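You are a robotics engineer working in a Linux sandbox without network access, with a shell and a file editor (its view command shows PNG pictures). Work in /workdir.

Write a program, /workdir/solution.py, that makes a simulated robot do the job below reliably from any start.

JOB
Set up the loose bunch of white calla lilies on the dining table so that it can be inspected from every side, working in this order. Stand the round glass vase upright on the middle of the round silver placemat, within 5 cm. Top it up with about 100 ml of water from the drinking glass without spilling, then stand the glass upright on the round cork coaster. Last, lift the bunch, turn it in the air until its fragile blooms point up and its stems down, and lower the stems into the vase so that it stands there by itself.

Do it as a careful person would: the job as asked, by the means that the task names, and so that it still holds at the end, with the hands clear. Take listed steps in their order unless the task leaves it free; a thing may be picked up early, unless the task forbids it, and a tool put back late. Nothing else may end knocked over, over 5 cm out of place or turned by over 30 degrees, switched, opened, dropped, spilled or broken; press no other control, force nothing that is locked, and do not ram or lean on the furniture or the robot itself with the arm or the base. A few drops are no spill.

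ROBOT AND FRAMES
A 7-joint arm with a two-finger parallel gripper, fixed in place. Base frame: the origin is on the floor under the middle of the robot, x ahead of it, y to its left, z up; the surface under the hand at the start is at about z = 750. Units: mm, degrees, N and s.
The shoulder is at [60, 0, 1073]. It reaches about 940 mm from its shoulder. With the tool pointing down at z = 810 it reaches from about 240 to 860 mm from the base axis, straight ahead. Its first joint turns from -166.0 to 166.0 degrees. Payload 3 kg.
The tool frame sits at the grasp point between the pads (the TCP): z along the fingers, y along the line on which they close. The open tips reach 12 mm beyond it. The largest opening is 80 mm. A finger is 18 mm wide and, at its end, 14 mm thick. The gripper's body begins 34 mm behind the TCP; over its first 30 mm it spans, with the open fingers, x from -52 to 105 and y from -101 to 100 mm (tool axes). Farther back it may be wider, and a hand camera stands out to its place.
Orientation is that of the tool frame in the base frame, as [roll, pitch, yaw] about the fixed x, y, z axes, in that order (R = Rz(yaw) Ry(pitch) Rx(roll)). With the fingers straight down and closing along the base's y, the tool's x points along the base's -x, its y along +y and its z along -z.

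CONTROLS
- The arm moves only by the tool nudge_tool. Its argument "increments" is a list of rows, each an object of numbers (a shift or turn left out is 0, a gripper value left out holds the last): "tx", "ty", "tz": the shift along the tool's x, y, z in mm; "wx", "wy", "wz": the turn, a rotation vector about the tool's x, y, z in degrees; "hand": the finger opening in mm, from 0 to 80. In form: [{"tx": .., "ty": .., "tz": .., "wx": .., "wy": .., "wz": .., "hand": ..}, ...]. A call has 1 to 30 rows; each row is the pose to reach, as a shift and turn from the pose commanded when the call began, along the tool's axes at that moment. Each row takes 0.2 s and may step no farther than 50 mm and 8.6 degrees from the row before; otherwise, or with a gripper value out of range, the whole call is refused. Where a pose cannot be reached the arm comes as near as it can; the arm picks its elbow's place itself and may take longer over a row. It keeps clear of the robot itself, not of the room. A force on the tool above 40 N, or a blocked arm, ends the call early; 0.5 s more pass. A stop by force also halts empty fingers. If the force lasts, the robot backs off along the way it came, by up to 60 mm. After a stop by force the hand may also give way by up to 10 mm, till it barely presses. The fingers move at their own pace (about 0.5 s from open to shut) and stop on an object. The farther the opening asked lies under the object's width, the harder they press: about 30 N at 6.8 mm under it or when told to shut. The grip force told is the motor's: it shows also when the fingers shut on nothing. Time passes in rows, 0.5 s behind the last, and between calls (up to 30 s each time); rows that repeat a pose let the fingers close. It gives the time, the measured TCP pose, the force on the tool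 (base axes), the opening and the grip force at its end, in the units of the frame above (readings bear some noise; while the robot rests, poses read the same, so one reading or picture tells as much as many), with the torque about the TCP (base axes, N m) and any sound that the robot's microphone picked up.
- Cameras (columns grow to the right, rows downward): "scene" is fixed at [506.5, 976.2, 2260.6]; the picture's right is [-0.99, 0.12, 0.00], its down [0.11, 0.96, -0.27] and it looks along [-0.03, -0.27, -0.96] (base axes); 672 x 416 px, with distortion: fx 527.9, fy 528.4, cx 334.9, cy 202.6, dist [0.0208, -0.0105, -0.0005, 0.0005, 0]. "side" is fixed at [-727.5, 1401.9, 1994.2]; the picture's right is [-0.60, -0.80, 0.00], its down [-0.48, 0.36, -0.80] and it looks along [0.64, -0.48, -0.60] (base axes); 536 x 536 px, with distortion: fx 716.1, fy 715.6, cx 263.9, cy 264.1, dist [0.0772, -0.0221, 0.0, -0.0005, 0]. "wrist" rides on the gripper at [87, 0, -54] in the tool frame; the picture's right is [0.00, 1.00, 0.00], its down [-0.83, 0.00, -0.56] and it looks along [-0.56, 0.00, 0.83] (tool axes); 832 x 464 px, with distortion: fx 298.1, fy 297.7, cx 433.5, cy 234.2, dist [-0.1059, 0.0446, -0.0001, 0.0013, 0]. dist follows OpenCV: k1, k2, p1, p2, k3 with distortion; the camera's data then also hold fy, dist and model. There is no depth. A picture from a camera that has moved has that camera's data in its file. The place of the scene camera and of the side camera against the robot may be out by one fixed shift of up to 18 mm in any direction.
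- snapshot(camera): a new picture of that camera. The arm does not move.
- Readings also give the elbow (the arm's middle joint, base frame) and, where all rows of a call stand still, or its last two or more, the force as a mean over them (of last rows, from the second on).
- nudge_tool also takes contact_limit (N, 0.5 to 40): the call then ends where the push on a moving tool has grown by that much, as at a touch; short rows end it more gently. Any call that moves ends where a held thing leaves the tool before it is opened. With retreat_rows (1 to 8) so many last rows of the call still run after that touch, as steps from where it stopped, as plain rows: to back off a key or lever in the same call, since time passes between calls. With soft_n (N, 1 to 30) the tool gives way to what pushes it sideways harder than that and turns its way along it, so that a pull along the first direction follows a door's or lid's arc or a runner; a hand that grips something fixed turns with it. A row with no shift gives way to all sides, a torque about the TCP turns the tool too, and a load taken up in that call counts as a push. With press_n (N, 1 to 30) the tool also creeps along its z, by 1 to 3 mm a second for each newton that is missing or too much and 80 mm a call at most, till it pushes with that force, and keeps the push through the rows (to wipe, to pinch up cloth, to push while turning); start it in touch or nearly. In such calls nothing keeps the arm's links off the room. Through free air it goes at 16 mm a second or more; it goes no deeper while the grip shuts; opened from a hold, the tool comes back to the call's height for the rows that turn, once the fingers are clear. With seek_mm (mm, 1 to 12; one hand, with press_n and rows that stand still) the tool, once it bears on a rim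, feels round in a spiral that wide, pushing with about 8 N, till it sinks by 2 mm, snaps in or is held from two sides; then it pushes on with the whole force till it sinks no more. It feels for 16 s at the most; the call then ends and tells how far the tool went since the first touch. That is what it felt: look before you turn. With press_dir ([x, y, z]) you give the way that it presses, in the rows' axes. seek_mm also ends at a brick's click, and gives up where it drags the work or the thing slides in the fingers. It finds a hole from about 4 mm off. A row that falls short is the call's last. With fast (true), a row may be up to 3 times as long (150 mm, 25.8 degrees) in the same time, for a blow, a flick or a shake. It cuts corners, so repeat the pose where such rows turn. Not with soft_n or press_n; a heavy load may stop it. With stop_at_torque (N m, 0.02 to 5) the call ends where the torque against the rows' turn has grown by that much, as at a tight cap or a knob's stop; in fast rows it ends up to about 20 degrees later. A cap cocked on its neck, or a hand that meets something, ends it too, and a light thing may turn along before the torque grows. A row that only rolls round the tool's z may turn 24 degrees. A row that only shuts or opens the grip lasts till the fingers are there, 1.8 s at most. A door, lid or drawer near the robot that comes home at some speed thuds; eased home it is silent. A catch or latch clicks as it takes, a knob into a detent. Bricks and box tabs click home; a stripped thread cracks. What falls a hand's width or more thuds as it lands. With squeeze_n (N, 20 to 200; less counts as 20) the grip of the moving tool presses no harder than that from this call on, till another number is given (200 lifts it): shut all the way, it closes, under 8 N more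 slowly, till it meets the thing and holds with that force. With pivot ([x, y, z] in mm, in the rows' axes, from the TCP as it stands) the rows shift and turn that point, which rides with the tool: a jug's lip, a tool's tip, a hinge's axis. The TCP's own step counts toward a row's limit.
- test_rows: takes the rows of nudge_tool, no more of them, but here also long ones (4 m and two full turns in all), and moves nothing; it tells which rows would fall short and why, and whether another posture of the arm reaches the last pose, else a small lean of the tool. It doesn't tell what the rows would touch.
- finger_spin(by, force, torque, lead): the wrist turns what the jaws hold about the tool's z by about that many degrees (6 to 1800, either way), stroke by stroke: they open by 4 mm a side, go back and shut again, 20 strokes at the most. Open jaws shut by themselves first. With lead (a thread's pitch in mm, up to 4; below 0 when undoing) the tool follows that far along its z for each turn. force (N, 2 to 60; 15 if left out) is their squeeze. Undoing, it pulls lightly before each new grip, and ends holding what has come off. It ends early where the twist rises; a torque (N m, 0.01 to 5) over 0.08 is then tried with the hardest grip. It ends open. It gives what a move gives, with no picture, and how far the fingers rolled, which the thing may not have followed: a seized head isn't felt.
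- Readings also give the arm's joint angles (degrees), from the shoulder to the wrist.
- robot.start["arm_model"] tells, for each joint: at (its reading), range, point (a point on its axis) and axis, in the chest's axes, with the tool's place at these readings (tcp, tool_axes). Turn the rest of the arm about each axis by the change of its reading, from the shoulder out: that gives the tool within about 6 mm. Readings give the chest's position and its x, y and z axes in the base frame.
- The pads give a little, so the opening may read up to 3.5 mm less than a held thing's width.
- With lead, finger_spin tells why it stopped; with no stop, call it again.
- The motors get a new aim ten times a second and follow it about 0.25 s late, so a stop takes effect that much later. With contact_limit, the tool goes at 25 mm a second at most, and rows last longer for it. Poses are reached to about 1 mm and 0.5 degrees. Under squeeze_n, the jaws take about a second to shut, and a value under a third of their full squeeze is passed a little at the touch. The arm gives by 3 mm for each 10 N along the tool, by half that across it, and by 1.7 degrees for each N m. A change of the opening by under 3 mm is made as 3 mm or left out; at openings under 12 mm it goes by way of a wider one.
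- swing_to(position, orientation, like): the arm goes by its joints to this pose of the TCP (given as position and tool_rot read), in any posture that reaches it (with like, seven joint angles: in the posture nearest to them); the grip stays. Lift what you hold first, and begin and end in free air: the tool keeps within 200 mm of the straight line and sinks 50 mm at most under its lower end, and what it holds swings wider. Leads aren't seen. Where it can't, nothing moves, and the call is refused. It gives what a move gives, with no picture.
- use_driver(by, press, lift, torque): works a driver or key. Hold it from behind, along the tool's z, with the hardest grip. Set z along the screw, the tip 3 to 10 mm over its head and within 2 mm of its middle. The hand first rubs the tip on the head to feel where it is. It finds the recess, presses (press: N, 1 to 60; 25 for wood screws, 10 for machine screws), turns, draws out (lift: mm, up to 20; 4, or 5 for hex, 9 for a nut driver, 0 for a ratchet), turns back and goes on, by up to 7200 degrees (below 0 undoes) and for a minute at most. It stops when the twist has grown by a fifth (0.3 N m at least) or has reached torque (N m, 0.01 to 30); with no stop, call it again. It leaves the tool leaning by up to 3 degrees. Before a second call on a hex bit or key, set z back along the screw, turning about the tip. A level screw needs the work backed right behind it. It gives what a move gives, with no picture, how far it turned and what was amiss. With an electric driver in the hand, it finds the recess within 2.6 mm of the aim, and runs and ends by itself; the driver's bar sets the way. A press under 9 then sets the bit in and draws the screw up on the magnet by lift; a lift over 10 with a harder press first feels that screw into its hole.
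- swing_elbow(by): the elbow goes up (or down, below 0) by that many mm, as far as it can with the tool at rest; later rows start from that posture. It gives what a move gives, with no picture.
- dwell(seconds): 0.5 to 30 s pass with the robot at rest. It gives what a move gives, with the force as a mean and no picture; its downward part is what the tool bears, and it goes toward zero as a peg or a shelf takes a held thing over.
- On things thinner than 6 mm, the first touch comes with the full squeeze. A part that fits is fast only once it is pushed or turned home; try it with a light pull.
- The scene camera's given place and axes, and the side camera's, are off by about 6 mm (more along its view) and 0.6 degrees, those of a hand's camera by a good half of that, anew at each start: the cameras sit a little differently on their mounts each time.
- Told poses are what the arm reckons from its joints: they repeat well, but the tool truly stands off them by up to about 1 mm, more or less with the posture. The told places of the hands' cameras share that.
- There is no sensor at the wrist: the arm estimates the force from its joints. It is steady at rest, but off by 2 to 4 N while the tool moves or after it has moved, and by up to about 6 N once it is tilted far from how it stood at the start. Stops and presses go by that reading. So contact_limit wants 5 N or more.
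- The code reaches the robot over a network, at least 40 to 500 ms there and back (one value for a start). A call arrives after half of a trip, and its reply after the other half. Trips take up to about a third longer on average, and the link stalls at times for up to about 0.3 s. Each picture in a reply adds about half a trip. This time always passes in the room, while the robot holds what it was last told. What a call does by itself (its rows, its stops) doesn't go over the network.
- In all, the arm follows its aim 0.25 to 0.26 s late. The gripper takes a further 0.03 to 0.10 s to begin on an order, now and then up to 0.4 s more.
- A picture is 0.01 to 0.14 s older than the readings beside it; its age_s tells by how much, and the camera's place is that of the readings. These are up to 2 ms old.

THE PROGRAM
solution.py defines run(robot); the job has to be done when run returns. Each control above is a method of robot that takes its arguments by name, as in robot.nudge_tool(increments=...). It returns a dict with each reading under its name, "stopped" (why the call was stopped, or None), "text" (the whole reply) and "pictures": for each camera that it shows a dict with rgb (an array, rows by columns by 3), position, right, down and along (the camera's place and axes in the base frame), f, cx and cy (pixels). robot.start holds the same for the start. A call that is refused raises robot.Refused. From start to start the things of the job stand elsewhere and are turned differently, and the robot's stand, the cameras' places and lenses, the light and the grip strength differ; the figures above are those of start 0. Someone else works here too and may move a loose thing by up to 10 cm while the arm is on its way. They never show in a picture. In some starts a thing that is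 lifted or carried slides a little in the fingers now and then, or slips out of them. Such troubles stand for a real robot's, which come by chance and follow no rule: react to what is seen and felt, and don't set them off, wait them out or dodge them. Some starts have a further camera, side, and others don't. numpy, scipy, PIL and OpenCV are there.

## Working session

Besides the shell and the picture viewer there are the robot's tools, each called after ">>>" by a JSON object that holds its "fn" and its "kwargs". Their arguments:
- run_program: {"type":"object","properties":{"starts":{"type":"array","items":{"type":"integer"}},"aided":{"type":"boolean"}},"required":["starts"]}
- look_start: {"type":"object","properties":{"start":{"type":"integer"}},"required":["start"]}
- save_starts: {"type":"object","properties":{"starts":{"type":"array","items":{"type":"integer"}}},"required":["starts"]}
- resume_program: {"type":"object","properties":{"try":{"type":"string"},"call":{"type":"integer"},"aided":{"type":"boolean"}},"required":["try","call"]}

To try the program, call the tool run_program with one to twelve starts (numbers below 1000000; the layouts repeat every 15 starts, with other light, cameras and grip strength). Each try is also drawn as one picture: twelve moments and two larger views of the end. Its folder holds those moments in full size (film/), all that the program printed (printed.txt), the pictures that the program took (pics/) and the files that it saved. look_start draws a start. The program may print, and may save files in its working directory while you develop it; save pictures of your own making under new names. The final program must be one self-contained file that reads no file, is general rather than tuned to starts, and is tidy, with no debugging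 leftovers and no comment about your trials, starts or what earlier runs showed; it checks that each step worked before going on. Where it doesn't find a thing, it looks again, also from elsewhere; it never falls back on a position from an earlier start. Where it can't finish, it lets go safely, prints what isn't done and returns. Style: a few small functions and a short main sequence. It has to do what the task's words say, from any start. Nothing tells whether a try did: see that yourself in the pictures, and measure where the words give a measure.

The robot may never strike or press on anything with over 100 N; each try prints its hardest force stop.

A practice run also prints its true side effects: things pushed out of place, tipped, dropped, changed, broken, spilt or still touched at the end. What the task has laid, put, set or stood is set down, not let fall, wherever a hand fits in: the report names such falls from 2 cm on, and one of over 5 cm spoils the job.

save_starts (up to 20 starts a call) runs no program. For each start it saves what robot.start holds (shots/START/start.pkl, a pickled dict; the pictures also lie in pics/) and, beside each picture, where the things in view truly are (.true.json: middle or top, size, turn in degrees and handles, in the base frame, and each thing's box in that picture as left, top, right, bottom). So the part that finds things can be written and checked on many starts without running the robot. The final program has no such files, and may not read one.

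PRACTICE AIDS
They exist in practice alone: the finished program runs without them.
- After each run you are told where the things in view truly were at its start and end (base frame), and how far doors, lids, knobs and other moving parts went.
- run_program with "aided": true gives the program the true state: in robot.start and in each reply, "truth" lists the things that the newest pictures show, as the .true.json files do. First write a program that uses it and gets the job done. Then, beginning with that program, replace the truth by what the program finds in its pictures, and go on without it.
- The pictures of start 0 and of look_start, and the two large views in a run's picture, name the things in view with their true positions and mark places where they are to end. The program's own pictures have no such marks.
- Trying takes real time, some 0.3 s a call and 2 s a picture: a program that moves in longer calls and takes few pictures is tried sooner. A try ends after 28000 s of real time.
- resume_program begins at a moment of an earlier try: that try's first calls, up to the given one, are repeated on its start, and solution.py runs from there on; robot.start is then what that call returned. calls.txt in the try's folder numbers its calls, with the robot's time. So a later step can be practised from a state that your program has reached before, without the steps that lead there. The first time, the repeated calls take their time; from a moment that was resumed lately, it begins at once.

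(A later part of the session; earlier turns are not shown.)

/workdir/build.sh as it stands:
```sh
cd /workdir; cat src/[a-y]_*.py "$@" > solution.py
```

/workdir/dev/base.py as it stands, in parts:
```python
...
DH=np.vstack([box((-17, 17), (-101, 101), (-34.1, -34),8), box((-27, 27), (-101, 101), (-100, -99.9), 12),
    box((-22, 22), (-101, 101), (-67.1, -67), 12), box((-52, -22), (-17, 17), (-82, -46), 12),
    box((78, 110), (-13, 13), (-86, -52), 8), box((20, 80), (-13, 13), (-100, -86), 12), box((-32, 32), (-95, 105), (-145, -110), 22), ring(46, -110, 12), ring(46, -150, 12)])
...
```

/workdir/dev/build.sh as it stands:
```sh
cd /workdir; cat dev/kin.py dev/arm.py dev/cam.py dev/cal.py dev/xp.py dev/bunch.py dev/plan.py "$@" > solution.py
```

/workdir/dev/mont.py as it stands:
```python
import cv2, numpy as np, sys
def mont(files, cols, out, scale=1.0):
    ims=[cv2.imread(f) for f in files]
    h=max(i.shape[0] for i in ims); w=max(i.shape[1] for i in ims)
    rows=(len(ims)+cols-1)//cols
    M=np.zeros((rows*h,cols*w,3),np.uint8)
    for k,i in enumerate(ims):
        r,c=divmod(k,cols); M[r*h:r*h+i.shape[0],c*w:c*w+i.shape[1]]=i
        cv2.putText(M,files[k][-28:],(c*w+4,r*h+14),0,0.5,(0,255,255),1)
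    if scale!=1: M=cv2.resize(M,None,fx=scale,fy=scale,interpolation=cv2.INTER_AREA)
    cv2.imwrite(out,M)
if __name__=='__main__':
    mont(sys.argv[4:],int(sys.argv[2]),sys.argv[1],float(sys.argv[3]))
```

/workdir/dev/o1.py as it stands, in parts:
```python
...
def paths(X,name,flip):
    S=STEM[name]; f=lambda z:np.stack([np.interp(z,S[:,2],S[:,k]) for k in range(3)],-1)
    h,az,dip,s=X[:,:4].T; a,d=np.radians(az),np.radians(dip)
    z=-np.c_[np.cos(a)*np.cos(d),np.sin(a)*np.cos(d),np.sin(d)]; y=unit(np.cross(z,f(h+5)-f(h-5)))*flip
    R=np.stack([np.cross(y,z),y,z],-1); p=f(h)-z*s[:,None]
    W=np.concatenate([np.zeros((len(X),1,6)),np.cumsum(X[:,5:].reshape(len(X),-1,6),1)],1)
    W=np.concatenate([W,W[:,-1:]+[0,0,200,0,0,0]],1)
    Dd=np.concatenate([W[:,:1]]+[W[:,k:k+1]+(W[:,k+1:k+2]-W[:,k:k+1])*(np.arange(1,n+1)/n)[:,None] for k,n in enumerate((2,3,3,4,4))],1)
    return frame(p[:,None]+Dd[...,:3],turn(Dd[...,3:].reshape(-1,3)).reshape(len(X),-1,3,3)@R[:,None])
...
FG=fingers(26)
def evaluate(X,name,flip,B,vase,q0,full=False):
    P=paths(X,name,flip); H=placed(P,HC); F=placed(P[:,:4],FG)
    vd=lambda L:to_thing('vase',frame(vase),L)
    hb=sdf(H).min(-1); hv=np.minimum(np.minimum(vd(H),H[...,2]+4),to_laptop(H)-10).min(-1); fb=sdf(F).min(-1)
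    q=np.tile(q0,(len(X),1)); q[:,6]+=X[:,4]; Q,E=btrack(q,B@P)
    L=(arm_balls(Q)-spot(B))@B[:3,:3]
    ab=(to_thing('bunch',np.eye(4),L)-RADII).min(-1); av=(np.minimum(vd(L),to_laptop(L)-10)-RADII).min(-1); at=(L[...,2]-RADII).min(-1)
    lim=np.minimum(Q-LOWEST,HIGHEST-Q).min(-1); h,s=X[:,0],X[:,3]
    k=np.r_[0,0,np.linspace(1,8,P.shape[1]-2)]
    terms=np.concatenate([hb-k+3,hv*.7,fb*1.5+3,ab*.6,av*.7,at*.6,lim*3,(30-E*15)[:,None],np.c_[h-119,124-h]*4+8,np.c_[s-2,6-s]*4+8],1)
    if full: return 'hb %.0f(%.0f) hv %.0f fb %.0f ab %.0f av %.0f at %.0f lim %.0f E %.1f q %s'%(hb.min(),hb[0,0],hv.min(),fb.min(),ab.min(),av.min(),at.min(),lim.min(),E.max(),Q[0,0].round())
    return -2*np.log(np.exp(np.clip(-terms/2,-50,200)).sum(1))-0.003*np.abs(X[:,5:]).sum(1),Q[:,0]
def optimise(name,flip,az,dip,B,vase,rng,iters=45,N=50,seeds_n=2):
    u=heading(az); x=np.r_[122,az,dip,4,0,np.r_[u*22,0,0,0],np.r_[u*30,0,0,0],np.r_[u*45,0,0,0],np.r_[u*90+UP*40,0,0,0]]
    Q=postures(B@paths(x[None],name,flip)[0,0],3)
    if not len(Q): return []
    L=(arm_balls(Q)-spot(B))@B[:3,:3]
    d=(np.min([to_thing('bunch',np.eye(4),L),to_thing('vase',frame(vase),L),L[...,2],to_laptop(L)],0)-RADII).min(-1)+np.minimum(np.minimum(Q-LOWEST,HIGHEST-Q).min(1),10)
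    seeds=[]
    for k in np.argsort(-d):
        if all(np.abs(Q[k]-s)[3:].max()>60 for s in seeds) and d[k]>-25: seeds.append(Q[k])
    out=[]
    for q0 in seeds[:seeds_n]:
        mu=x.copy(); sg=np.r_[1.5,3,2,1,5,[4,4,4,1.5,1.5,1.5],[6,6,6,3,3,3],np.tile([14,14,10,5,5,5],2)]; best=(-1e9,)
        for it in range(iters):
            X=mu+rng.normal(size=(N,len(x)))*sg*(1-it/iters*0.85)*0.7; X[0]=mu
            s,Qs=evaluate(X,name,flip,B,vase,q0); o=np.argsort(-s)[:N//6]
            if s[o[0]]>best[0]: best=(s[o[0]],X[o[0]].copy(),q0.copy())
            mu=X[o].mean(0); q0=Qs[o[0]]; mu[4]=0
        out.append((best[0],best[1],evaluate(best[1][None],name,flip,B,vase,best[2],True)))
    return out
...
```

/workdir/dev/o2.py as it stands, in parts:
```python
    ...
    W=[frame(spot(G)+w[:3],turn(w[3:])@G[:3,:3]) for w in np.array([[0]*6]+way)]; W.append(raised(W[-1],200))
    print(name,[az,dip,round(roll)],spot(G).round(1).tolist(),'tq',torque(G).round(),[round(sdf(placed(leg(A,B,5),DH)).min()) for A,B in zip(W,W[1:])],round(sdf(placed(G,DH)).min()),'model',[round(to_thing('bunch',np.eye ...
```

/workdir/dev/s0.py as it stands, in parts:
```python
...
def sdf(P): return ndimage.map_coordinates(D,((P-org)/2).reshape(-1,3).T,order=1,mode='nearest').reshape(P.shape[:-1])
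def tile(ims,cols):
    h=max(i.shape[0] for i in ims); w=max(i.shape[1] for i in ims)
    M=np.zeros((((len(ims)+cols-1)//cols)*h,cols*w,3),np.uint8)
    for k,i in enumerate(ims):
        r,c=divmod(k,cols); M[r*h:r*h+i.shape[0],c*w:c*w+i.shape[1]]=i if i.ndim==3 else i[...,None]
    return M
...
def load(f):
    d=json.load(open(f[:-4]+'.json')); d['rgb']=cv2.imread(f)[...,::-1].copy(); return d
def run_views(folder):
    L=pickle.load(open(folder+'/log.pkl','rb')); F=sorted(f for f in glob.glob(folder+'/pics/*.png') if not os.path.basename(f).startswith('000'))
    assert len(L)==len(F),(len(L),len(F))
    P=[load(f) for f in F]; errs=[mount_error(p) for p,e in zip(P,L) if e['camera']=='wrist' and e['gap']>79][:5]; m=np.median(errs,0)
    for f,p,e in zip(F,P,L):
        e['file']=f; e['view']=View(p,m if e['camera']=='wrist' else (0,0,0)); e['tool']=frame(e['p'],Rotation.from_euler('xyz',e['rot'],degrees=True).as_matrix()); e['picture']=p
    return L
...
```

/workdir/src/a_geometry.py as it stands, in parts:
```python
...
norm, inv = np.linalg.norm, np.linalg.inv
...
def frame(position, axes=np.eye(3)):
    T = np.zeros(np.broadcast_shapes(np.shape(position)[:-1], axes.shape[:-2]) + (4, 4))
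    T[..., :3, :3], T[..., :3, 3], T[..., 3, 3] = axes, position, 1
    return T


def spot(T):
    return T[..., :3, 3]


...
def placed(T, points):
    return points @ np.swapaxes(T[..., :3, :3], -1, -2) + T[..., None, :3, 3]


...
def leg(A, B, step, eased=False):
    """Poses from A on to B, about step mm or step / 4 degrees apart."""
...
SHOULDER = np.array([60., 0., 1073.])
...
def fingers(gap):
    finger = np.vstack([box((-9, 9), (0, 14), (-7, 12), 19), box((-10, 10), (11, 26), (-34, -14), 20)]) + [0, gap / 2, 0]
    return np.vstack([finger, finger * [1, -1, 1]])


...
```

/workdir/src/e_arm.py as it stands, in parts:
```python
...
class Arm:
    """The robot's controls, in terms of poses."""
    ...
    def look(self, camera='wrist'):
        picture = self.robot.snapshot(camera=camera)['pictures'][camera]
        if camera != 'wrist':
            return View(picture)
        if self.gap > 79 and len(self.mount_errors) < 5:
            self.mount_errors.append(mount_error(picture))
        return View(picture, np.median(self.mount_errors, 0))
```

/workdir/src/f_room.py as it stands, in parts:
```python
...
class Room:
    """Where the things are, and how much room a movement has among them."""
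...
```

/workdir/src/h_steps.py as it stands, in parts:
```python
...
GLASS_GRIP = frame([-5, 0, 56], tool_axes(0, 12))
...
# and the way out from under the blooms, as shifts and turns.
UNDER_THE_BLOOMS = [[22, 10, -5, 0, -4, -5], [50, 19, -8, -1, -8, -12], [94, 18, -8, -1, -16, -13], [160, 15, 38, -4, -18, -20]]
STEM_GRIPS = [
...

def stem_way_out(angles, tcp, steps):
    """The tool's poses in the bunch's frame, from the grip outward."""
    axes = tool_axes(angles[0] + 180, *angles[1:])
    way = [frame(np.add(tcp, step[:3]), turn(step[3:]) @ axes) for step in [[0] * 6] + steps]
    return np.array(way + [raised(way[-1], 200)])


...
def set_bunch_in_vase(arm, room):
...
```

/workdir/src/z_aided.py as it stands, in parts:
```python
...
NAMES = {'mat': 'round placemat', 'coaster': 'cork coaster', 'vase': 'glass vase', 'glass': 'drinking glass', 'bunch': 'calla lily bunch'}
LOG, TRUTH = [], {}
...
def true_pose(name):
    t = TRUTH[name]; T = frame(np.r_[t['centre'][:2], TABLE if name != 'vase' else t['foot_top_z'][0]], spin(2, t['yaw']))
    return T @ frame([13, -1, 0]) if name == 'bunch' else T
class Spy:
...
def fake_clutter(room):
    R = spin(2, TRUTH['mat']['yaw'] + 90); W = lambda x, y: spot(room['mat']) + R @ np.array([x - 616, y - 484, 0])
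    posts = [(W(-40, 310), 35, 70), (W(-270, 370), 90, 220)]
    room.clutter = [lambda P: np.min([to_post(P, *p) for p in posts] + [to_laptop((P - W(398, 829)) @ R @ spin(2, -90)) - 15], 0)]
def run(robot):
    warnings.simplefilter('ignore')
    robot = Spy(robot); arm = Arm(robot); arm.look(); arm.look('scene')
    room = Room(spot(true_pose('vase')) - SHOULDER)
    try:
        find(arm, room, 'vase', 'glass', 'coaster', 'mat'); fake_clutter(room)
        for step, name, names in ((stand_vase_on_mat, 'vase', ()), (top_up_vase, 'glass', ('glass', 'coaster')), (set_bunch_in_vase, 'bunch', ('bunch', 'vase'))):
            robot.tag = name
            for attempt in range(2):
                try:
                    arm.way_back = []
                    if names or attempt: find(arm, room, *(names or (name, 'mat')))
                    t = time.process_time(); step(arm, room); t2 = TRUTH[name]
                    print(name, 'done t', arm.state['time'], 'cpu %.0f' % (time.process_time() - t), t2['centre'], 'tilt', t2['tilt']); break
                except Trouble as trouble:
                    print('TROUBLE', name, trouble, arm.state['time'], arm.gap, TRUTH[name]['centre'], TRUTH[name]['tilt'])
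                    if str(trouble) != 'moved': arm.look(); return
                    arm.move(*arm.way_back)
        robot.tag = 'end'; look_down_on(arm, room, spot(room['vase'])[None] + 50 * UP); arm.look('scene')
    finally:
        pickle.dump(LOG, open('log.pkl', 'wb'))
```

View /workdir/runs/029_start14/film.png

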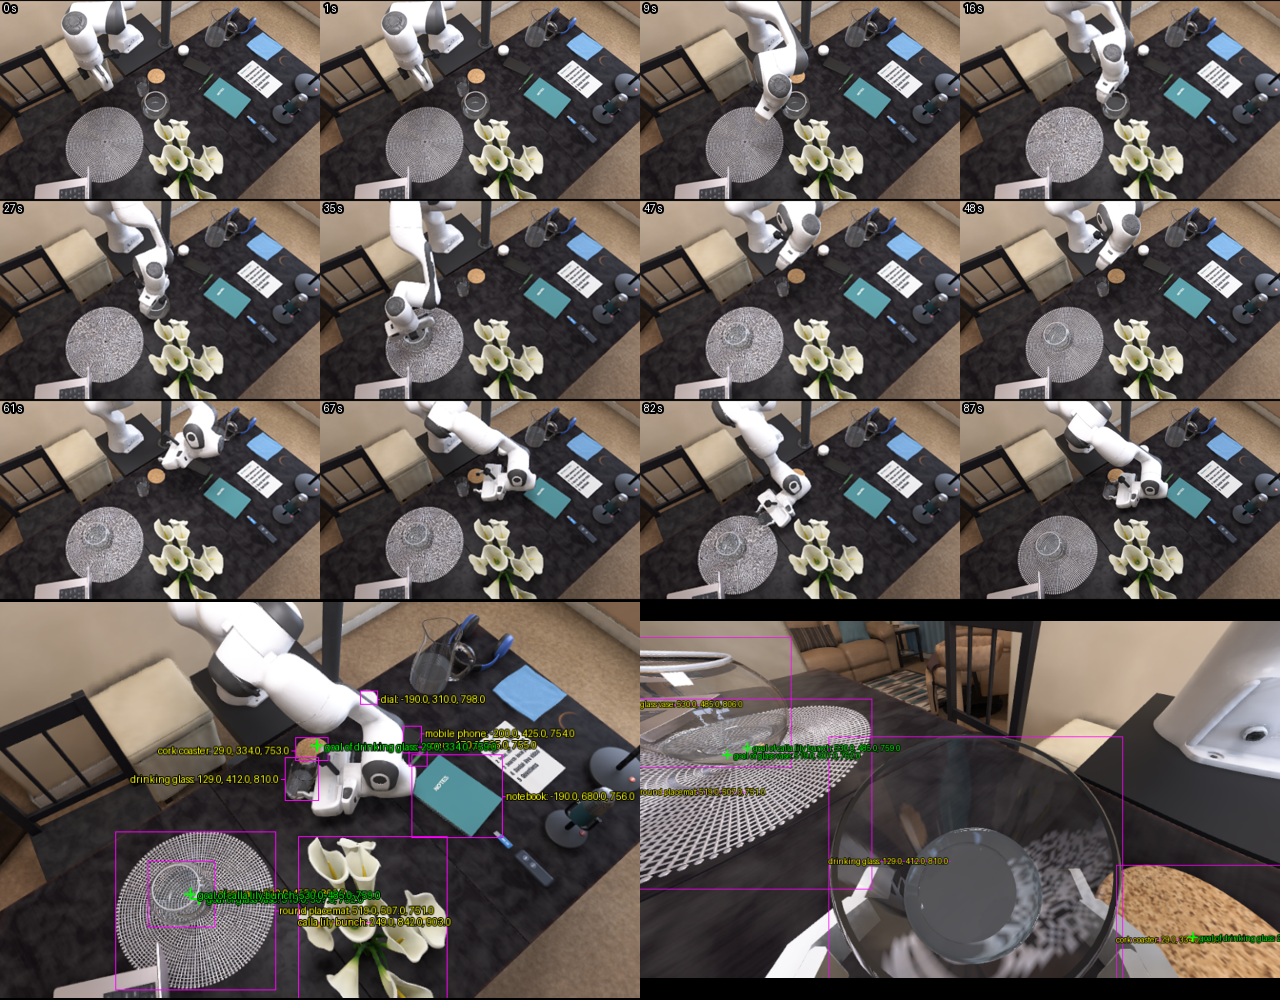

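```bash
cd /workdir; cat > dev/ih.py <<'EOF'
import sys
exec(open('/workdir/dev/s0.py').read())
for folder in sys.argv[1:]:
    L=pickle.load(open(folder+'/log.pkl','rb')); print(folder)
    for name,lo,hi in (('glass',60,73),('bunch',5,16)):
      out=[]
      for e in L:
        if e['tag']==name and lo<e['gap']<hi:
            T=frame(e['p'],Rotation.from_euler('xyz',e['rot'],degrees=True).as_matrix()); t=e['truth'][name]
            c=placed(inv(T),np.array([t['centre']]))[0]
            out.append('t%.0f g%.1f %s tilt%d'%(e['time'],e['gap'],c.round().astype(int).tolist(),t['tilt'])+(' (%.0f)'%np.degrees(np.arccos((T@inv(GLASS_GRIP))[2,2])) if name=='glass' else ''))
      print('  ',name,' | '.join(out))
EOF
python3 dev/ih.py runs/029_start{1,2,10,12,13,14} runs/021_start{0,5,12,14}; grep -h -i "slid\|slip" runs/029_start1{3,4}/calls.txt runs/029_start1{3,4}/printed.txt | head; ls runs/029_start14
```

```text
runs/029_start1
   glass t69 g65.9 [-1, 0, 5] tilt0 (0) | t76 g65.9 [0, -1, 5] tilt0 (0) | t85 g65.9 [0, -1, 5] tilt52 (52) | t94 g65.9 [0, -1, 6] tilt75 (75) | t102 g65.9 [-1, -1, 5] tilt1 (0) | t104 g65.9 [-1, -1, 5] tilt0 (0) | t112 g65.9 [0, -1, 6] tilt1 (0)
   bunch t157 g9.2 [4, -29, 73] tilt0 | t160 g9.2 [4, -29, 73] tilt0 | t170 g9.2 [4, -28, 72] tilt0 | t174 g9.2 [4, -28, 72] tilt0
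runs/029_start2
   glass t60 g67.1 [-1, 0, 5] tilt0 (0) | t68 g66.3 [-3, 0, 7] tilt4 (0) | t76 g66.3 [-3, -1, 6] tilt56 (52) | t85 g65.9 [-2, 0, 6] tilt79 (75) | t92 g65.9 [-2, 0, 10] tilt9 (0) | t95 g65.9 [-1, 0, 11] tilt10 (0) | t102 g65.9 [-1, 0, 11] tilt10 (0)
   bunch t140 g9.4 [4, -28, 72] tilt0 | t142 g9.4 [4, -28, 72] tilt0 | t152 g9.4 [4, -28, 72] tilt0 | t155 g9.4 [4, -27, 72] tilt0
runs/029_start10
   glass t62 g67.2 [0, -1, 6] tilt0 (0) | t69 g67.2 [0, 0, 5] tilt0 (0) | t77 g67.2 [0, 1, 7] tilt49 (52) | t86 g67.2 [0, 0, 7] tilt72 (75) | t94 g67.2 [0, 0, 7] tilt3 (0) | t96 g67.5 [-3, -1, 7] tilt1 (0) | t104 g67.8 [-7, 0, 6] tilt2 (0)
   bunch t141 g9.2 [4, -28, 73] tilt0 | t144 g9.5 [-11, -29, 71] tilt4 | t154 g9.5 [-12, -30, 71] tilt4 | t157 g9.5 [-12, -29, 71] tilt4
runs/029_start12
   glass t82 g66.1 [0, 0, 5] tilt0 (0) | t90 g66.1 [1, 0, 5] tilt1 (0) | t99 g66.1 [0, 0, 4] tilt52 (52) | t109 g66.1 [0, 0, 5] tilt75 (75) | t117 g66.1 [0, 0, 5] tilt1 (0) | t119 g66.1 [0, 0, 5] tilt0 (0) | t127 g66.1 [1, 0, 5] tilt1 (0)
   bunch 
runs/029_start13
   glass t66 g65.8 [1, 0, 6] tilt0 (0) | t74 g65.8 [0, -1, 5] tilt0 (0) | t82 g66.0 [1, 0, 9] tilt51 (52) | t91 g66.0 [3, 0, 10] tilt70 (75) | t99 g66.0 [1, 0, 11] tilt5 (0) | t102 g66.0 [1, 0, 11] tilt5 (0) | t109 g66.0 [1, 0, 10] tilt5 (0)
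   bunch t151 g9.2 [5, -27, 72] tilt0 | t154 g9.2 [4, -27, 73] tilt0 | t164 g9.2 [-3, -29, 72] tilt5 | t168 g9.2 [-9, -29, 72] tilt8
runs/029_start14
   glass t76 g66.1 [0, 0, 4] tilt0 (0) | t82 g67.3 [-15, 1, -1] tilt23 (2)
   bunch 
runs/021_start0
   glass t63 g66.0 [0, 1, 6] tilt0 (0) | t70 g66.0 [0, 0, 6] tilt0 (0) | t78 g66.0 [1, 0, 6] tilt52 (52) | t87 g65.9 [2, 0, 8] tilt69 (75) | t95 g66.0 [0, 1, 10] tilt5 (0) | t97 g66.0 [0, 1, 11] tilt5 (0) | t110 g66.0 [0, 0, 10] tilt1 (0)
   bunch t146 g12.0 [-25, -28, 78] tilt0 | t148 g11.8 [-36, -29, 71] tilt7 | t158 g13.5 [-89, -13, 24] tilt58 | t162 g12.0 [-82, -19, 34] tilt49
runs/021_start5
   glass t68 g67.0 [0, 0, 6] tilt0 (0) | t76 g67.0 [0, -1, 6] tilt0 (0) | t84 g67.0 [0, 0, 6] tilt52 (52) | t94 g67.0 [0, 0, 6] tilt75 (75) | t102 g67.0 [0, -1, 5] tilt0 (0) | t105 g67.0 [0, 1, 6] tilt1 (0) | t112 g67.0 [0, 0, 6] tilt0 (0)
   bunch 
runs/021_start12
   glass t78 g66.1 [1, 0, 5] tilt0 (0) | t86 g66.1 [0, 0, 5] tilt0 (0) | t95 g66.1 [0, 0, 5] tilt52 (52) | t104 g66.1 [1, 0, 5] tilt75 (75) | t112 g66.1 [0, -1, 6] tilt0 (0) | t114 g66.1 [0, 0, 5] tilt0 (0) | t122 g66.1 [1, 0, 6] tilt0 (0)
   bunch 
runs/021_start14
   glass t75 g66.9 [1, 0, 6] tilt0 (0) | t87 g66.9 [1, 0, 5] tilt0 (0) | t96 g66.9 [1, -1, 6] tilt52 (52) | t106 g66.9 [0, -1, 5] tilt75 (75) | t114 g66.1 [1, 0, 9] tilt1 (0) | t118 g66.1 [1, 0, 8] tilt2 (0) | t131 g65.8 [2, 0, 10] tilt0 (0)
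   bunch 
calls.txt
film
film.png
log.pkl
pics
printed.txt
solution.py
```

```bash
cd /workdir; python3 - <<'EOF'
exec(open('/workdir/dev/s0.py').read())
L=run_views('runs/029_start12')
for k,e in enumerate(L):
    if e['tag']=='bunch': print(k,os.path.basename(e['file']),e['time'],e['p'],e['rot'],np.round(e['q']),e['gap'],e['truth']['bunch']['centre'],e['truth']['bunch']['tilt'])
EOF
sed -n 76,96p runs/029_start12/calls.txt | tr '\n' ';'
```

```text
25 091_wrist.png 145.7 [632.5, 347.2, 1099.5] [-171.6, -11.5, 110.7] [28. 26. -0. 77. 12. 84. 94.] 80.0 [408.0, 249.0, 903.0] 0
26 092_scene.png 145.7 [632.5, 347.2, 1099.5] [-171.6, -11.5, 110.7] [28. 26. -0. 77. 12. 84. 94.] 80.0 [408.0, 249.0, 903.0] 0
27 094_wrist.png 148.2 [517.5, 306.2, 1107.7] [-175.1, -10.6, 145.6] [ 19.   4.  12. 106.   7.  78.  64.] 80.0 [408.0, 249.0, 903.0] 0
28 095_scene.png 148.2 [517.5, 306.2, 1107.7] [-175.1, -10.6, 145.6] [ 19.   4.  12. 106.   7.  78.  64.] 80.0 [408.0, 249.0, 903.0] 0
29 105_wrist.png 164.5 [379.5, 397.8, 1102.5] [102.3, 58.0, 29.2] [  56.   30.   18.   90.  -56.  134. -188.] 26.4 [408.0, 249.0, 903.0] 0
30 108_wrist.png 167.5 [379.7, 398.6, 903.3] [102.3, 58.0, 29.2] [  56.   49.   17.   88.  -52.  123. -172.] 26.4 [453.0, 183.0, 850.0] 64
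31 113_wrist.png 175.4 [615.6, 374.1, 1068.9] [171.2, -2.1, -34.5] [  34.   27.    1.   80.   -6.   81. -108.] 26.4 [449.0, 185.0, 848.0] 64
32 114_scene.png 175.4 [615.6, 374.1, 1068.9] [171.2, -2.1, -34.5] [  34.   27.    1.   80.   -6.   81. -108.] 26.4 [449.0, 185.0, 848.0] 64
33 116_wrist.png 177.9 [493.1, 420.5, 1046.7] [169.8, -30.4, -36.5] [ 51.  17.   2. 101. -31.  76. -76.] 26.4 [449.0, 185.0, 848.0] 64
34 117_scene.png 177.9 [493.1, 420.5, 1046.7] [169.8, -30.4, -36.5] [ 51.  17.   2. 101. -31.  76. -76.] 26.4 [449.0, 185.0, 848.0] 64
35 123_wrist.png 186.9 [402.6, 329.4, 1102.9] [102.9, 58.0, 36.7] [  73.   16.   -6.  111.  -56.  116. -192.] 26.4 [449.0, 185.0, 848.0] 64
36 126_wrist.png 190.0 [403.7, 329.6, 903.2] [102.6, 57.4, 36.4] [  70.   37.   -5.  110.  -50.  103. -176.] 26.4 [449.0, 185.0, 848.0] 64
37 128_wrist.png 191.6 [416.4, 296.9, 881.3] [106.8, 62.9, 37.6] [  67.   37.   -5.  112.  -50.  100. -179.] 26.4 [449.0, 185.0, 848.0] 64
38 130_wrist.png 194.0 [429.0, 288.0, 881.1] [97.2, 66.3, 20.7] [  65.   43.   -7.  104.  -46.  108. -183.] 26.6 [453.0, 181.0, 849.0] 64
39 132_wrist.png 196.5 [437.7, 263.4, 880.9] [86.7, 71.6, 3.7] [  64.   46.   -9.  102.  -43.  112. -188.] 27.1 [461.0, 154.0, 848.0] 65
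76 148.2 s swing_to;77 148.4 s snapshot;78 148.7 s snapshot;79 152.4 s swing_to;80 154.3 s swing_to;81 156.2 s swing_to;82 158.1 s swing_to;83 160.0 s swing_to;84 161.8 s swing_to;85 163.6 s nudge_tool;86 164.5 s nudge_tool;87 164.7 s snapshot;88 167.5 s nudge_tool;89 167.7 s snapshot;90 168.7 s nudge_tool;91 171.6 s nudge_tool;92 173.6 s swing_to;93 175.4 s swing_to;94 175.7 s snapshot;95 176.0 s snapshot;96 177.9 s swing_to;
```

```bash
cd /workdir; export OMP_NUM_THREADS=1 OPENBLAS_NUM_THREADS=1
python3 - <<'EOF'
t=open('dev/o1.py').read()
t=t.replace("F=placed(P[:,:4],FG)","F=placed(P,FG)")
t=t.replace("k=np.r_[0,0,np.linspace(1,8,P.shape[1]-2)]","k=np.array([0,0,1,2,3,4,6,8,10,13,16,20,24,26,26,26,26.])")
t=t.replace("fb*1.5+3,","np.where(k<2,fb*1.5+3,fb-k+3),")
t=t.replace("Dd=np.concatenate([W[:,:1]]+[W[:,k:k+1]+(W[:,k+1:k+2]-W[:,k:k+1])*(np.arange(1,n+1)/n)[:,None] for k,n in enumerate((2,3,3,4,4))],1)","Dd=np.concatenate([W[:,:1]]+[W[:,k:k+1]+(W[:,k+1:k+2]-W[:,k:k+1])*(np.arange(1,n+1)/n)[:,None] for k,n in enumerate((2,3,3,4,8))],1)")
t=t.replace("24,26,26,26,26.])","24,26,26,26,26,26,26,26,26.])")
t=t.replace("'hb %.0f(%.0f)","'up %.0f/%.0f hb %.0f(%.0f)").replace("%(hb.min(),hb[0,0]","%(hb[0,12:].min(),fb[0,12:].min(),hb.min(),hb[0,0]")
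t=t.replace("iters=45","iters=70")
open('dev/o1.py','w').write(t)
t=open('dev/o2.py').read().replace("placed(leg(A,B,5),DH)","placed(leg(A,B,5),np.vstack([DH,fingers(26)]))")
open('dev/o2.py','w').write(t)
EOF
python3 dev/o2.py | cut -c1-120
(python3 dev/o1.py 0,1,14 "[(25,32)]" "[('C',1,14,-15)]";python3 dev/o1.py 0,5 "[(25,32)]" "[('C',-1,26,-3),('C',-1,45,-6)]") > /tmp/a.txt 2>&1 &
(python3 dev/o1.py 12 "[(25,213)]" "[('D',-1,125,-7),('D',-1,92,-3),('D',1,85,-15),('D',-1,108,-5),('D',1,100,-15)]") > /tmp/b.txt 2>&1; wait; cat /tmp/a.txt /tmp/b.txt
```

```text
C [18, -14, 21] [47.1, 39.7, 121.7] tq [-15. -46. -10.] [1, 8, 14, 21, 6] 1 model [3, 9, 15, 22, 39]
C [15, -14, 23] [47.2, 39.4, 121.7] tq [-15. -45. -12.] [-3, 4, 10, 17, 5] -4 model [0, 7, 11, 18, 36]
C [12, -14, 25] [47.3, 39.2, 121.7] tq [-16. -44. -14.] [-7, 1, 7, 13, 4] -8 model [0, 3, 7, 14, 33]
C [26, -2.5, -163] [47.0, 40.5, 122.8] tq [14. 47. -4.] [2, 9, 20, 24, 2] 1 model [4, 12, 22, 24, 31]
C [44, -6, -179] [46.0, 41.9, 122.4] tq [ 2. 48.  9.] [1, 9, 15, 18, 1] 0 model [6, 11, 15, 22, 22]
D [88, -3, -165] [-15.6, 51.7, 122.7] tq [  8.  35. -22.] [4, 10, 24, 28, -5] 6 model [7, 17, 24, 27, 27]
D [76, -14, 19] [-14.5, 51.9, 121.7] tq [ -4. -32. -27.] [4, 8, 13, 11, -4] 2 model [4, 12, 19, 21, 26]
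D [127, -6, 171] [-17.5, 49.1, 122.7] tq [-6. 40.  2.] [0, 12, 22, 26, -4] 1 model [3, 12, 22, 31, 32]
0 (25, 32) C 1 14 2.0 [124.  19. -15.   6.] up 78/47 hb 2(2) hv 21 fb 4 ab 86 av 15 at 11 lim 14 E 0.0 q [ 67.  81. -25.  51. 148.  80.  68.] [[27, 12, -4, -3, -4, -6], [76, 14, -12, -1, -10, -13], [133, 5, -7, -1, -21, -15], [213, 3, 44, -2, -26, -28]]
0 (25, 32) C 1 14 1.9 [124.  18. -14.   6.] up 72/44 hb 2(2) hv 20 fb 4 ab 86 av 15 at 11 lim 3 E 0.1 q [30. 96. 67. 48. 58. 47. 62.] [[26, 14, 0, 0, -3, -7], [60, 25, -6, 0, -11, -16], [105, 17, -4, -3, -17, -13], [205, 10, 43, -4, -28, -23]]
1 (25, 32) C 1 14 2.0 [124.  19. -14.   6.] up 85/48 hb 2(2) hv 25 fb 4 ab 86 av 16 at 11 lim 7 E 0.2 q [ 67.  91. -20.  29. 146.  66.  70.] [[28, 12, -3, -1, -3, -7], [68, 16, -7, -2, -7, -12], [156, 5, 3, 8, -13, -25], [211, 5, 39, 7, -11, -26]]
14 (25, 32) C 1 14 2.2 [124.  19. -15.   6.] up 90/48 hb 2(2) hv 21 fb 4 ab 84 av 15 at 11 lim 17 E 0.0 q [ 34.  75.  46.  77. 103.  53.  35.] [[32, 15, -8, -2, -7, -8], [83, 18, -4, -3, -15, -12], [126, 7, 7, -4, -14, -14], [210, 5, 60, -4, -12, -21]]
14 (25, 32) C 1 14 1.7 [123.  19. -14.   6.] up 71/40 hb 2(2) hv 20 fb 4 ab 85 av 14 at 11 lim 3 E 0.0 q [ -67.  -96.  112.   82. -160.   87.   86.] [[28, 11, -5, 1, -3, -7], [70, 26, 4, -2, -4, -15], [128, 4, 37, 2, 2, -14], [199, 5, 101, 11, 17, -18]]
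0 (25, 32) C -1 26 2.4 [124.  26.  -3.   6.] up 76/40 hb 2(2) hv 14 fb 3 ab 40 av 9 at 63 lim 13 E 0.0 q [  72.   86.  -45.   46.  150.   81. -101.] [[24, 9, -2, 2, -12, -5], [60, 21, -2, 5, -19, -3], [112, 25, -3, 10, -27, 2], [181, 34, 23, 8, -27, 3]]
0 (25, 32) C -1 26 2.4 [124.  26.  -3.   5.] up 45/40 hb 2(2) hv 15 fb 3 ab 42 av 10 at 64 lim 10 E 0.0 q [-145.  -88. -129.   43.   56.   51. -107.] [[25, 10, -4, 4, -11, -5], [57, 23, -4, 12, -17, -6], [82, 35, 6, 21, -17, 4], [131, 70, 27, 31, -30, 7]]
5 (25, 32) C -1 26 2.6 [124.  26.  -3.   6.] up 41/38 hb 2(2) hv 14 fb 2 ab 49 av 9 at 62 lim 43 E 0.0 q [ -32.   56.   -2.   86.  117.   75. -128.] [[26, 11, -4, 4, -13, -5], [50, 26, -5, 5, -19, -2], [82, 29, -3, 10, -23, 3], [121, 67, 11, 8, -22, 4]]
5 (25, 32) C -1 26 2.4 [124.  26.  -3.   5.] up 76/37 hb 2(2) hv 14 fb 3 ab 47 av 9 at 62 lim 8 E 0.0 q [ 100.  -91. -107.   87.   45.   27. -121.] [[28, 12, -3, 3, -13, -5], [60, 23, -2, 4, -21, -5], [97, 35, 6, 4, -27, -1], [168, 48, 47, 7, -14, -1]]
5 (25, 32) C -1 45 1.7 [124.  43.  -7.   6.] up 76/39 hb 1(1) hv 7 fb 5 ab 54 av 14 at 44 lim 14 E 0.0 q [  -6.   80.  -50.   71.  150.  110. -121.] [[26, 28, 2, 7, -4, 4], [47, 52, 5, 13, -11, 1], [84, 53, 4, 14, -22, 4], [146, 59, 47, 19, -24, 3]]
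5 (25, 32) C -1 45 1.8 [124.  43.  -7.   6.] up 78/38 hb 1(1) hv 7 fb 5 ab 60 av 14 at 45 lim 30 E 0.0 q [ -51.   69.   23.   68.   83.   76. -134.] [[25, 27, 2, 6, -5, 4], [54, 46, 2, 13, -15, 3], [86, 46, 5, 14, -16, 2], [158, 46, 31, 14, -16, 4]]
12 (25, 213) D -1 125 1.7 [124. 127.  -7.   3.] up 70/40 hb 2(2) hv 7 fb 2 ab 47 av 84 at 43 lim 3 E 0.0 q [  57.   42.   10.  116.  -68.  113. -206.] [[-23, 35, 11, 3, -3, 0], [-28, 64, 12, 8, -5, 1], [-30, 90, 12, 20, -14, 1], [-65, 153, 32, 22, -22, -1]]
12 (25, 213) D -1 125 1.9 [124. 127.  -7.   3.] up 66/42 hb 2(2) hv 7 fb 2 ab 55 av 58 at 23 lim 5 E 0.0 q [133.  83. -63. 123. -11.  69. 114.] [[-27, 41, 9, 4, 0, -4], [-51, 77, 10, 6, 0, -6], [-50, 98, 16, 6, -1, -6], [-49, 154, 60, 6, -1, -7]]
12 (25, 213) D -1 92 5.5 [123.  88.  -3.   5.] up 70/45 hb 6(6) hv 13 fb 5 ab 58 av 21 at 62 lim 10 E 0.0 q [  79.   56.  -25.   91.  -26.  117. -199.] [[-2, 38, 2, 6, -4, 4], [-11, 72, 3, 19, -7, 15], [-34, 81, 3, 21, -13, 20], [-37, 155, 35, 33, -14, 26]]
12 (25, 213) D -1 92 2.6 [121.  96.  -1.   6.] up 50/40 hb 2(2) hv 13 fb 4 ab 55 av 30 at 12 lim 3 E 0.0 q [120.  96. -72. 100.  12. 101. 116.] [[-9, 44, 4, 2, 4, 1], [-14, 71, 10, 6, 7, 7], [-18, 104, 9, 6, 9, 16], [-29, 157, 27, 7, 22, 27]]
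12 (25, 213) D 1 85 3.4 [122.  75. -14.   6.] up 50/45 hb 3(3) hv 26 fb 5 ab 35 av 16 at 12 lim 23 E 0.0 q [ 85.  76. -43.  76. -14. 131. -29.] [[2, 22, -2, 3, 0, 6], [-5, 48, 5, 4, -2, 24], [-20, 90, 5, 10, 1, 41], [-37, 160, 40, 10, 1, 54]]
12 (25, 213) D -1 108 5.6 [123.  88.  -3.   5.] up 71/44 hb 6(6) hv 13 fb 5 ab 42 av 21 at 62 lim 17 E 0.0 q [  64.   53.   -7.   90.  -34.  122. -190.] [[-3, 39, 6, 3, 0, 4], [-25, 63, 4, 9, -5, 10], [-27, 98, 5, 19, -15, 21], [-29, 156, 8, 27, -17, 30]]
12 (25, 213) D -1 108 2.2 [122. 103.  -3.   6.] up 62/40 hb 2(2) hv 10 fb 4 ab 58 av 29 at 12 lim 3 E 0.0 q [-58. -91. 112. 105.   5.  93. 116.] [[-14, 40, 4, 2, 6, 0], [-23, 65, 8, 4, 6, -1], [-26, 89, 9, 4, 6, 7], [-35, 148, 21, 5, 8, 13]]
12 (25, 213) D 1 100 3.4 [123.  75. -14.   6.] up 84/43 hb 4(4) hv 26 fb 5 ab 36 av 14 at 11 lim 22 E 0.0 q [ 86.  77. -44.  76. -14. 131. -30.] [[-2, 26, 3, 3, 2, 6], [-11, 54, 6, 3, 5, 20], [-51, 84, 8, 8, 3, 35], [-70, 151, 20, 15, 5, 37]]
```

```bash
cd /workdir; export OMP_NUM_THREADS=1 OPENBLAS_NUM_THREADS=1; python3 - <<'EOF'
t=open('src/h_steps.py').read()
a=t.index('UNDER_THE_BLOOMS = '); b=t.index('def stem_way_out')
t=t[:a]+'''UNDER_THE_BLOOMS = [[28, 12, -5, -2, -4, -7], [74, 16, -8, -2, -10, -13], [135, 5, -2, 1, -17, -17], [210, 4, 48, 0, -17, -25]]
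STEM_GRIPS = [
    (12, [18, -14, 21], [47, 39.5, 122], UNDER_THE_BLOOMS),
    (6, [15, -14, 23], [47, 39.5, 122], UNDER_THE_BLOOMS),
    (3, [12, -14, 25], [47, 39.5, 122], UNDER_THE_BLOOMS),
    (12, [75, -14, 20], [-14.5, 52, 122], [[0, 25, 1, 3, 1, 6], [-9, 52, 6, 3, 2, 22], [-38, 87, 7, 9, 2, 38], [-55, 156, 30, 13, 3, 45]]),
    (12, [88, -3, -165], [-15.5, 52, 123], [[-3, 38, 4, 4, -2, 4], [-18, 68, 4, 14, -6, 12], [-30, 92, 4, 20, -14, 21], [-33, 156, 20, 30, -16, 28]]),
    (5, [26, -3, -163], [47, 40.5, 123], [[25, 10, -3, 3, -12, -5], [57, 23, -3, 5, -19, -3], [100, 28, -2, 9, -26, 2], [165, 47, 25, 8, -24, 3]]),
    (4, [44, -6, -179], [46, 42, 122], [[25, 27, 2, 6, -5, 4], [50, 49, 3, 13, -13, 2], [85, 50, 5, 14, -19, 3], [152, 52, 39, 16, -20, 3]]),
    (4, [127, -6, 171], [-17.5, 49, 123], [[-25, 38, 10, 4, -1, -2], [-40, 70, 11, 7, -2, -2], [-40, 94, 14, 13, -7, -2], [-57, 154, 46, 14, -11, -4]])]


'''+t[b:]
open('src/h_steps.py','w').write(t)
open('dev/x2.py','w').write('''
def run(robot):
    warnings.simplefilter('ignore')
    robot = Spy(robot); arm = Arm(robot); arm.look(); arm.look('scene')
    room = Room(spot(true_pose('vase')) - SHOULDER); room.things.update({n: true_pose(n) for n in NAMES if n in TRUTH}); fake_clutter(room)
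    robot.tag = 'bunch'
    try:
        set_bunch_in_vase(arm, room); print(TRUTH['bunch']['centre'], TRUTH['bunch']['tilt'])
    finally:
        pickle.dump(LOG, open('log.pkl', 'wb'))
''')
EOF
cat > dev/o3.py <<'EOF'
exec(open('/workdir/dev/base.py').read())
for c,*g in STEM_GRIPS:
    W=stem_way_out(*g); print(g[0],[round(sdf(placed(leg(A,B,5),DH)).min()) for A,B in zip(W,W[1:])],[round(sdf(placed(leg(A,B,5),fingers(26))).min()) for A,B in zip(W,W[1:])])
EOF
python3 dev/o3.py; sh build.sh src/z_aided.py; python3 dev/fake.py 0,1,12,14,5 | grep -A1 "glass done"|grep options; sh build.sh src/z_aided.py dev/x2.py
```

```text
[18, -14, 21] [1, 9, 14, 29, 84] [4, 14, 36, 67, 45]
[15, -14, 23] [-3, 5, 11, 24, 81] [4, 14, 35, 66, 44]
[12, -14, 25] [-7, 1, 8, 20, 78] [3, 13, 35, 65, 43]
[75, -14, 20] [4, 15, 37, 45, 72] [5, 10, 28, 44, 46]
[88, -3, -165] [7, 19, 29, 46, 73] [5, 16, 36, 49, 45]
[26, -3, -163] [3, 12, 28, 48, 68] [2, 12, 34, 60, 32]
[44, -6, -179] [1, 9, 24, 45, 73] [6, 13, 35, 49, 36]
[127, -6, 171] [2, 11, 31, 47, 68] [0, 16, 33, 38, 40]
    options 144 best 8.9 [ 60.   9.  -9. 119. 133.  46.  59.] [260] (np.float64(18.0), np.float64(0.9))
    options 108 best 8.9 [ 50.  11.   9. 115. 141.  39.  52.] [260] (np.float64(18.0), np.float64(0.9))
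    options 288 best 6.2 [  56.   28.   22.   89.  -54.  119. -185.] [90] (np.float64(88.0), np.float64(-1.0))
    options 180 best 8.9 [  9.  -6.  56. 133. 152.  42.  48.] [260] (np.float64(18.0), np.float64(0.9))
    options 216 best 9.0 [-72.  -9.  36. 139. 140.  49.  56.] [170] (np.float64(18.0), np.float64(0.9))
```

>>> {"fn": "resume_program", "kwargs": {"try": "runs/029_start12", "call": 76, "aided": true}}

```text
start 12: the program ran to its end; ended at 221 s after 37 calls; force stops 0; side effects: none; picture: runs/030_start12/film.png
truly, at the start (base frame, mm): glass vase middle [750.0, 160.0, 805.0], turned 0.0 degrees; round placemat middle [766.0, 466.0, 751.0], turned 0.0 degrees; drinking glass middle [944.0, -27.0, 805.0], turned 171.0 degrees; cork coaster middle [828.0, -59.0, 753.0], turned -165.0 degrees; calla lily bunch middle [408.0, 249.0, 903.0], turned 0.0 degrees; glass vase top [750.0, 160.0, 757.0], turned 0.0 degrees; microphone head middle [320.0, -350.0, 892.0], turned to 0.0 degrees (shut 0.0, open 60.0); clicker next button middle [330.0, -200.0, 768.0], slid to -0.0 (shut 0.0, open 2.0); clicker back button middle [306.0, -200.0, 768.0], slid to -0.0 (shut 0.0, open 2.0); USB stick middle [400.0, -200.0, 754.0], turned 0.0 degrees; slide clicker middle [300.0, -200.0, 759.0], turned 0.0 degrees; notebook middle [570.0, -190.0, 756.0], turned -80.0 degrees; desk microphone middle [320.0, -350.0, 813.0], turned 0.0 degrees; microphone mute button middle [286.0, -370.0, 767.0], slid to -0.0 (shut 0.0, open 2.0)
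truly, at the end (base frame, mm): glass vase middle [745.0, 454.0, 806.0], turned 26.0 degrees; round placemat middle [766.0, 466.0, 751.0], turned 0.0 degrees; drinking glass middle [831.0, -60.0, 811.0], turned -159.0 degrees; cork coaster middle [828.0, -59.0, 753.0], turned -165.0 degrees; calla lily bunch middle [776.0, 443.0, 913.0], turned 105.0 degrees; glass vase top [745.0, 454.0, 759.0], turned 26.0 degrees; laptop lid middle [495.0, 671.0, 872.0], turned to 101.5 degrees (shut 0.0, open 105.0); escape key middle [636.0, 656.0, 766.0], slid to -0.0 (shut 0.0, open 2.0); dim key middle [618.0, 666.0, 765.0], slid to -0.0 (shut 0.0, open 2.0); bright key middle [601.0, 676.0, 765.0], slid to -0.0 (shut 0.0, open 2.0); mute key middle [584.0, 686.0, 765.0], slid to -0.0 (shut 0.0, open 2.0); grave key middle [644.0, 671.0, 766.0], slid to -0.0 (shut 0.0, open 2.0); 1 key middle [628.0, 680.0, 765.0], slid to -0.0 (shut 0.0, open 2.0); record key middle [566.0, 695.0, 765.0], slid to -0.0 (shut 0.0, open 2.0); 2 key middle [611.0, 690.0, 765.0], slid to -0.0 (shut 0.0, open 2.0)
truly, parts that move: microphone head turns from 0 (shut) to 60 (open) degrees: 0 at the start, 0 to 0 on the way, 0 at the end; clicker next button slides from 0 (shut) to 2 (open) mm: -0 at the start, -0 to -0 on the way, -0 at the end; clicker back button slides from 0 (shut) to 2 (open) mm: -0 at the start, -0 to -0 on the way, -0 at the end; microphone mute button slides from 0 (shut) to 2 (open) mm: -0 at the start, -0 to -0 on the way, -0 at the end; dial turns from 0 (shut) to 355 (open) degrees: 0 at the start, 0 to 0 on the way, 0 at the end; escape key slides from 0 (shut) to 2 (open) mm: -0 at the start, -0 to -0 on the way, -0 at the end; grave key slides from 0 (shut) to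 2 (open) mm: -0 at the start, -0 to -0 on the way, -0 at the end; dim key slides from 0 (shut) to 2 (open) mm: -0 at the start, -0 to -0 on the way, -0 at the end
  swing off [-6.  0.  7. -0. -1.  0.  0.]
[776.0, 443.0, 913.0] 25
```

```bash
cd /workdir; python3 dev/ih.py runs/030_start12; python3 - <<'EOF'
import pickle
L=pickle.load(open('runs/030_start12/log.pkl','rb'))
for e in L:
    t=e['truth']; print(e['time'],e['camera'],e['p'],e['rot'],e['gap'],t['bunch']['centre'],t['bunch']['tilt'],t['bunch']['yaw'])
EOF
python3 dev/mont.py dev/m.png 3 0.7 $(ls runs/030_start12/pics/*wrist.png | tail -9)
```

```text
runs/030_start12
   glass 
   bunch t181 g9.4 [-25, 13, 52] tilt0 | t183 g9.4 [-25, 13, 52] tilt0 | t194 g9.4 [-20, 19, 52] tilt4 | t198 g9.4 [-20, 20, 52] tilt5
148.2 wrist [517.6, 306.3, 1107.7] [-175.1, -10.6, 145.6] 80.0 [408.0, 249.0, 903.0] 0 0.0
148.2 scene [517.6, 306.3, 1107.7] [-175.1, -10.6, 145.6] 80.0 [408.0, 249.0, 903.0] 0 0.0
164.4 wrist [372.4, 456.3, 1093.3] [123.4, 46.9, 56.5] 26.4 [408.0, 249.0, 903.0] 0 0.0
167.6 wrist [371.8, 455.9, 892.2] [123.9, 47.2, 57.1] 26.4 [408.0, 249.0, 903.0] 0 0.0
169.5 wrist [375.2, 392.1, 877.5] [116.0, 54.9, 42.7] 26.4 [408.0, 249.0, 903.0] 0 0.0
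172.5 wrist [387.8, 367.7, 876.6] [116.6, 65.9, 35.4] 26.4 [408.0, 249.0, 903.0] 0 0.0
175.5 wrist [402.3, 338.4, 876.8] [92.3, 72.9, 3.9] 26.4 [408.0, 249.0, 903.0] 0 0.0
180.7 wrist [405.8, 299.9, 873.2] [80.1, 74.8, -11.6] 9.4 [410.0, 249.0, 903.0] 0 0.0
183.1 wrist [405.3, 300.0, 893.2] [78.5, 74.8, -13.2] 9.4 [410.0, 249.0, 923.0] 0 0.0
193.9 wrist [692.5, 439.5, 1010.8] [77.8, 74.7, 76.2] 9.4 [744.0, 451.0, 1038.0] 4 96.0
197.7 wrist [692.7, 439.1, 942.0] [78.9, 74.3, 77.7] 9.4 [744.0, 452.0, 969.0] 5 98.0
205.7 wrist [692.8, 438.1, 891.3] [78.5, 74.8, 76.6] 26.4 [776.0, 443.0, 912.0] 25 105.0
```

View /workdir/dev/m.png

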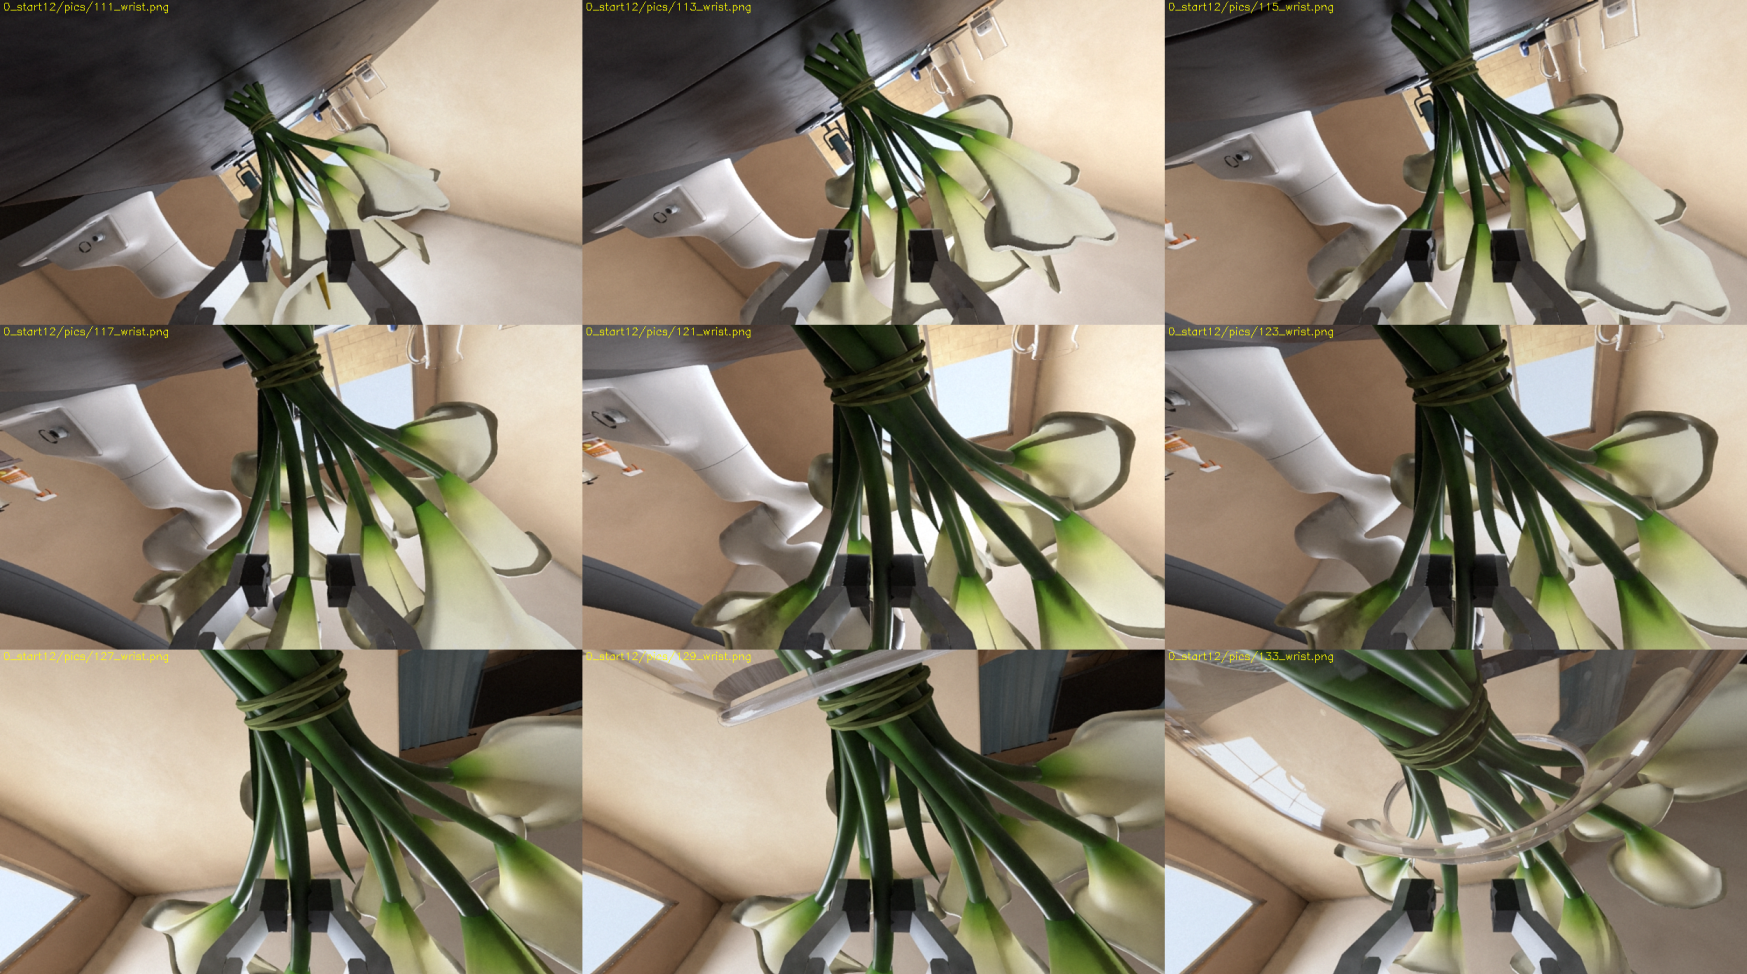

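```bash
cd /workdir; python3 - <<'EOF'
exec(open('/workdir/dev/s0.py').read())
ims=[]
for f in ('029_start2','029_start13','029_start12'):
    L=run_views('runs/'+f); E=[e for e in L if e['tag']=='glass' and 60<e['gap']<73]
    for e in [E[k] for k in (0,1,2,3,5,6)]: ims.append((255*(e['view'].rgb[:,180:690]/255.)**.75).astype(np.uint8))
M=tile(ims,6); cv2.imwrite('dev/m.png',cv2.resize(M,None,fx=.65,fy=.65,interpolation=cv2.INTER_AREA)[...,::-1])
EOF
```

```text
(no output)
```

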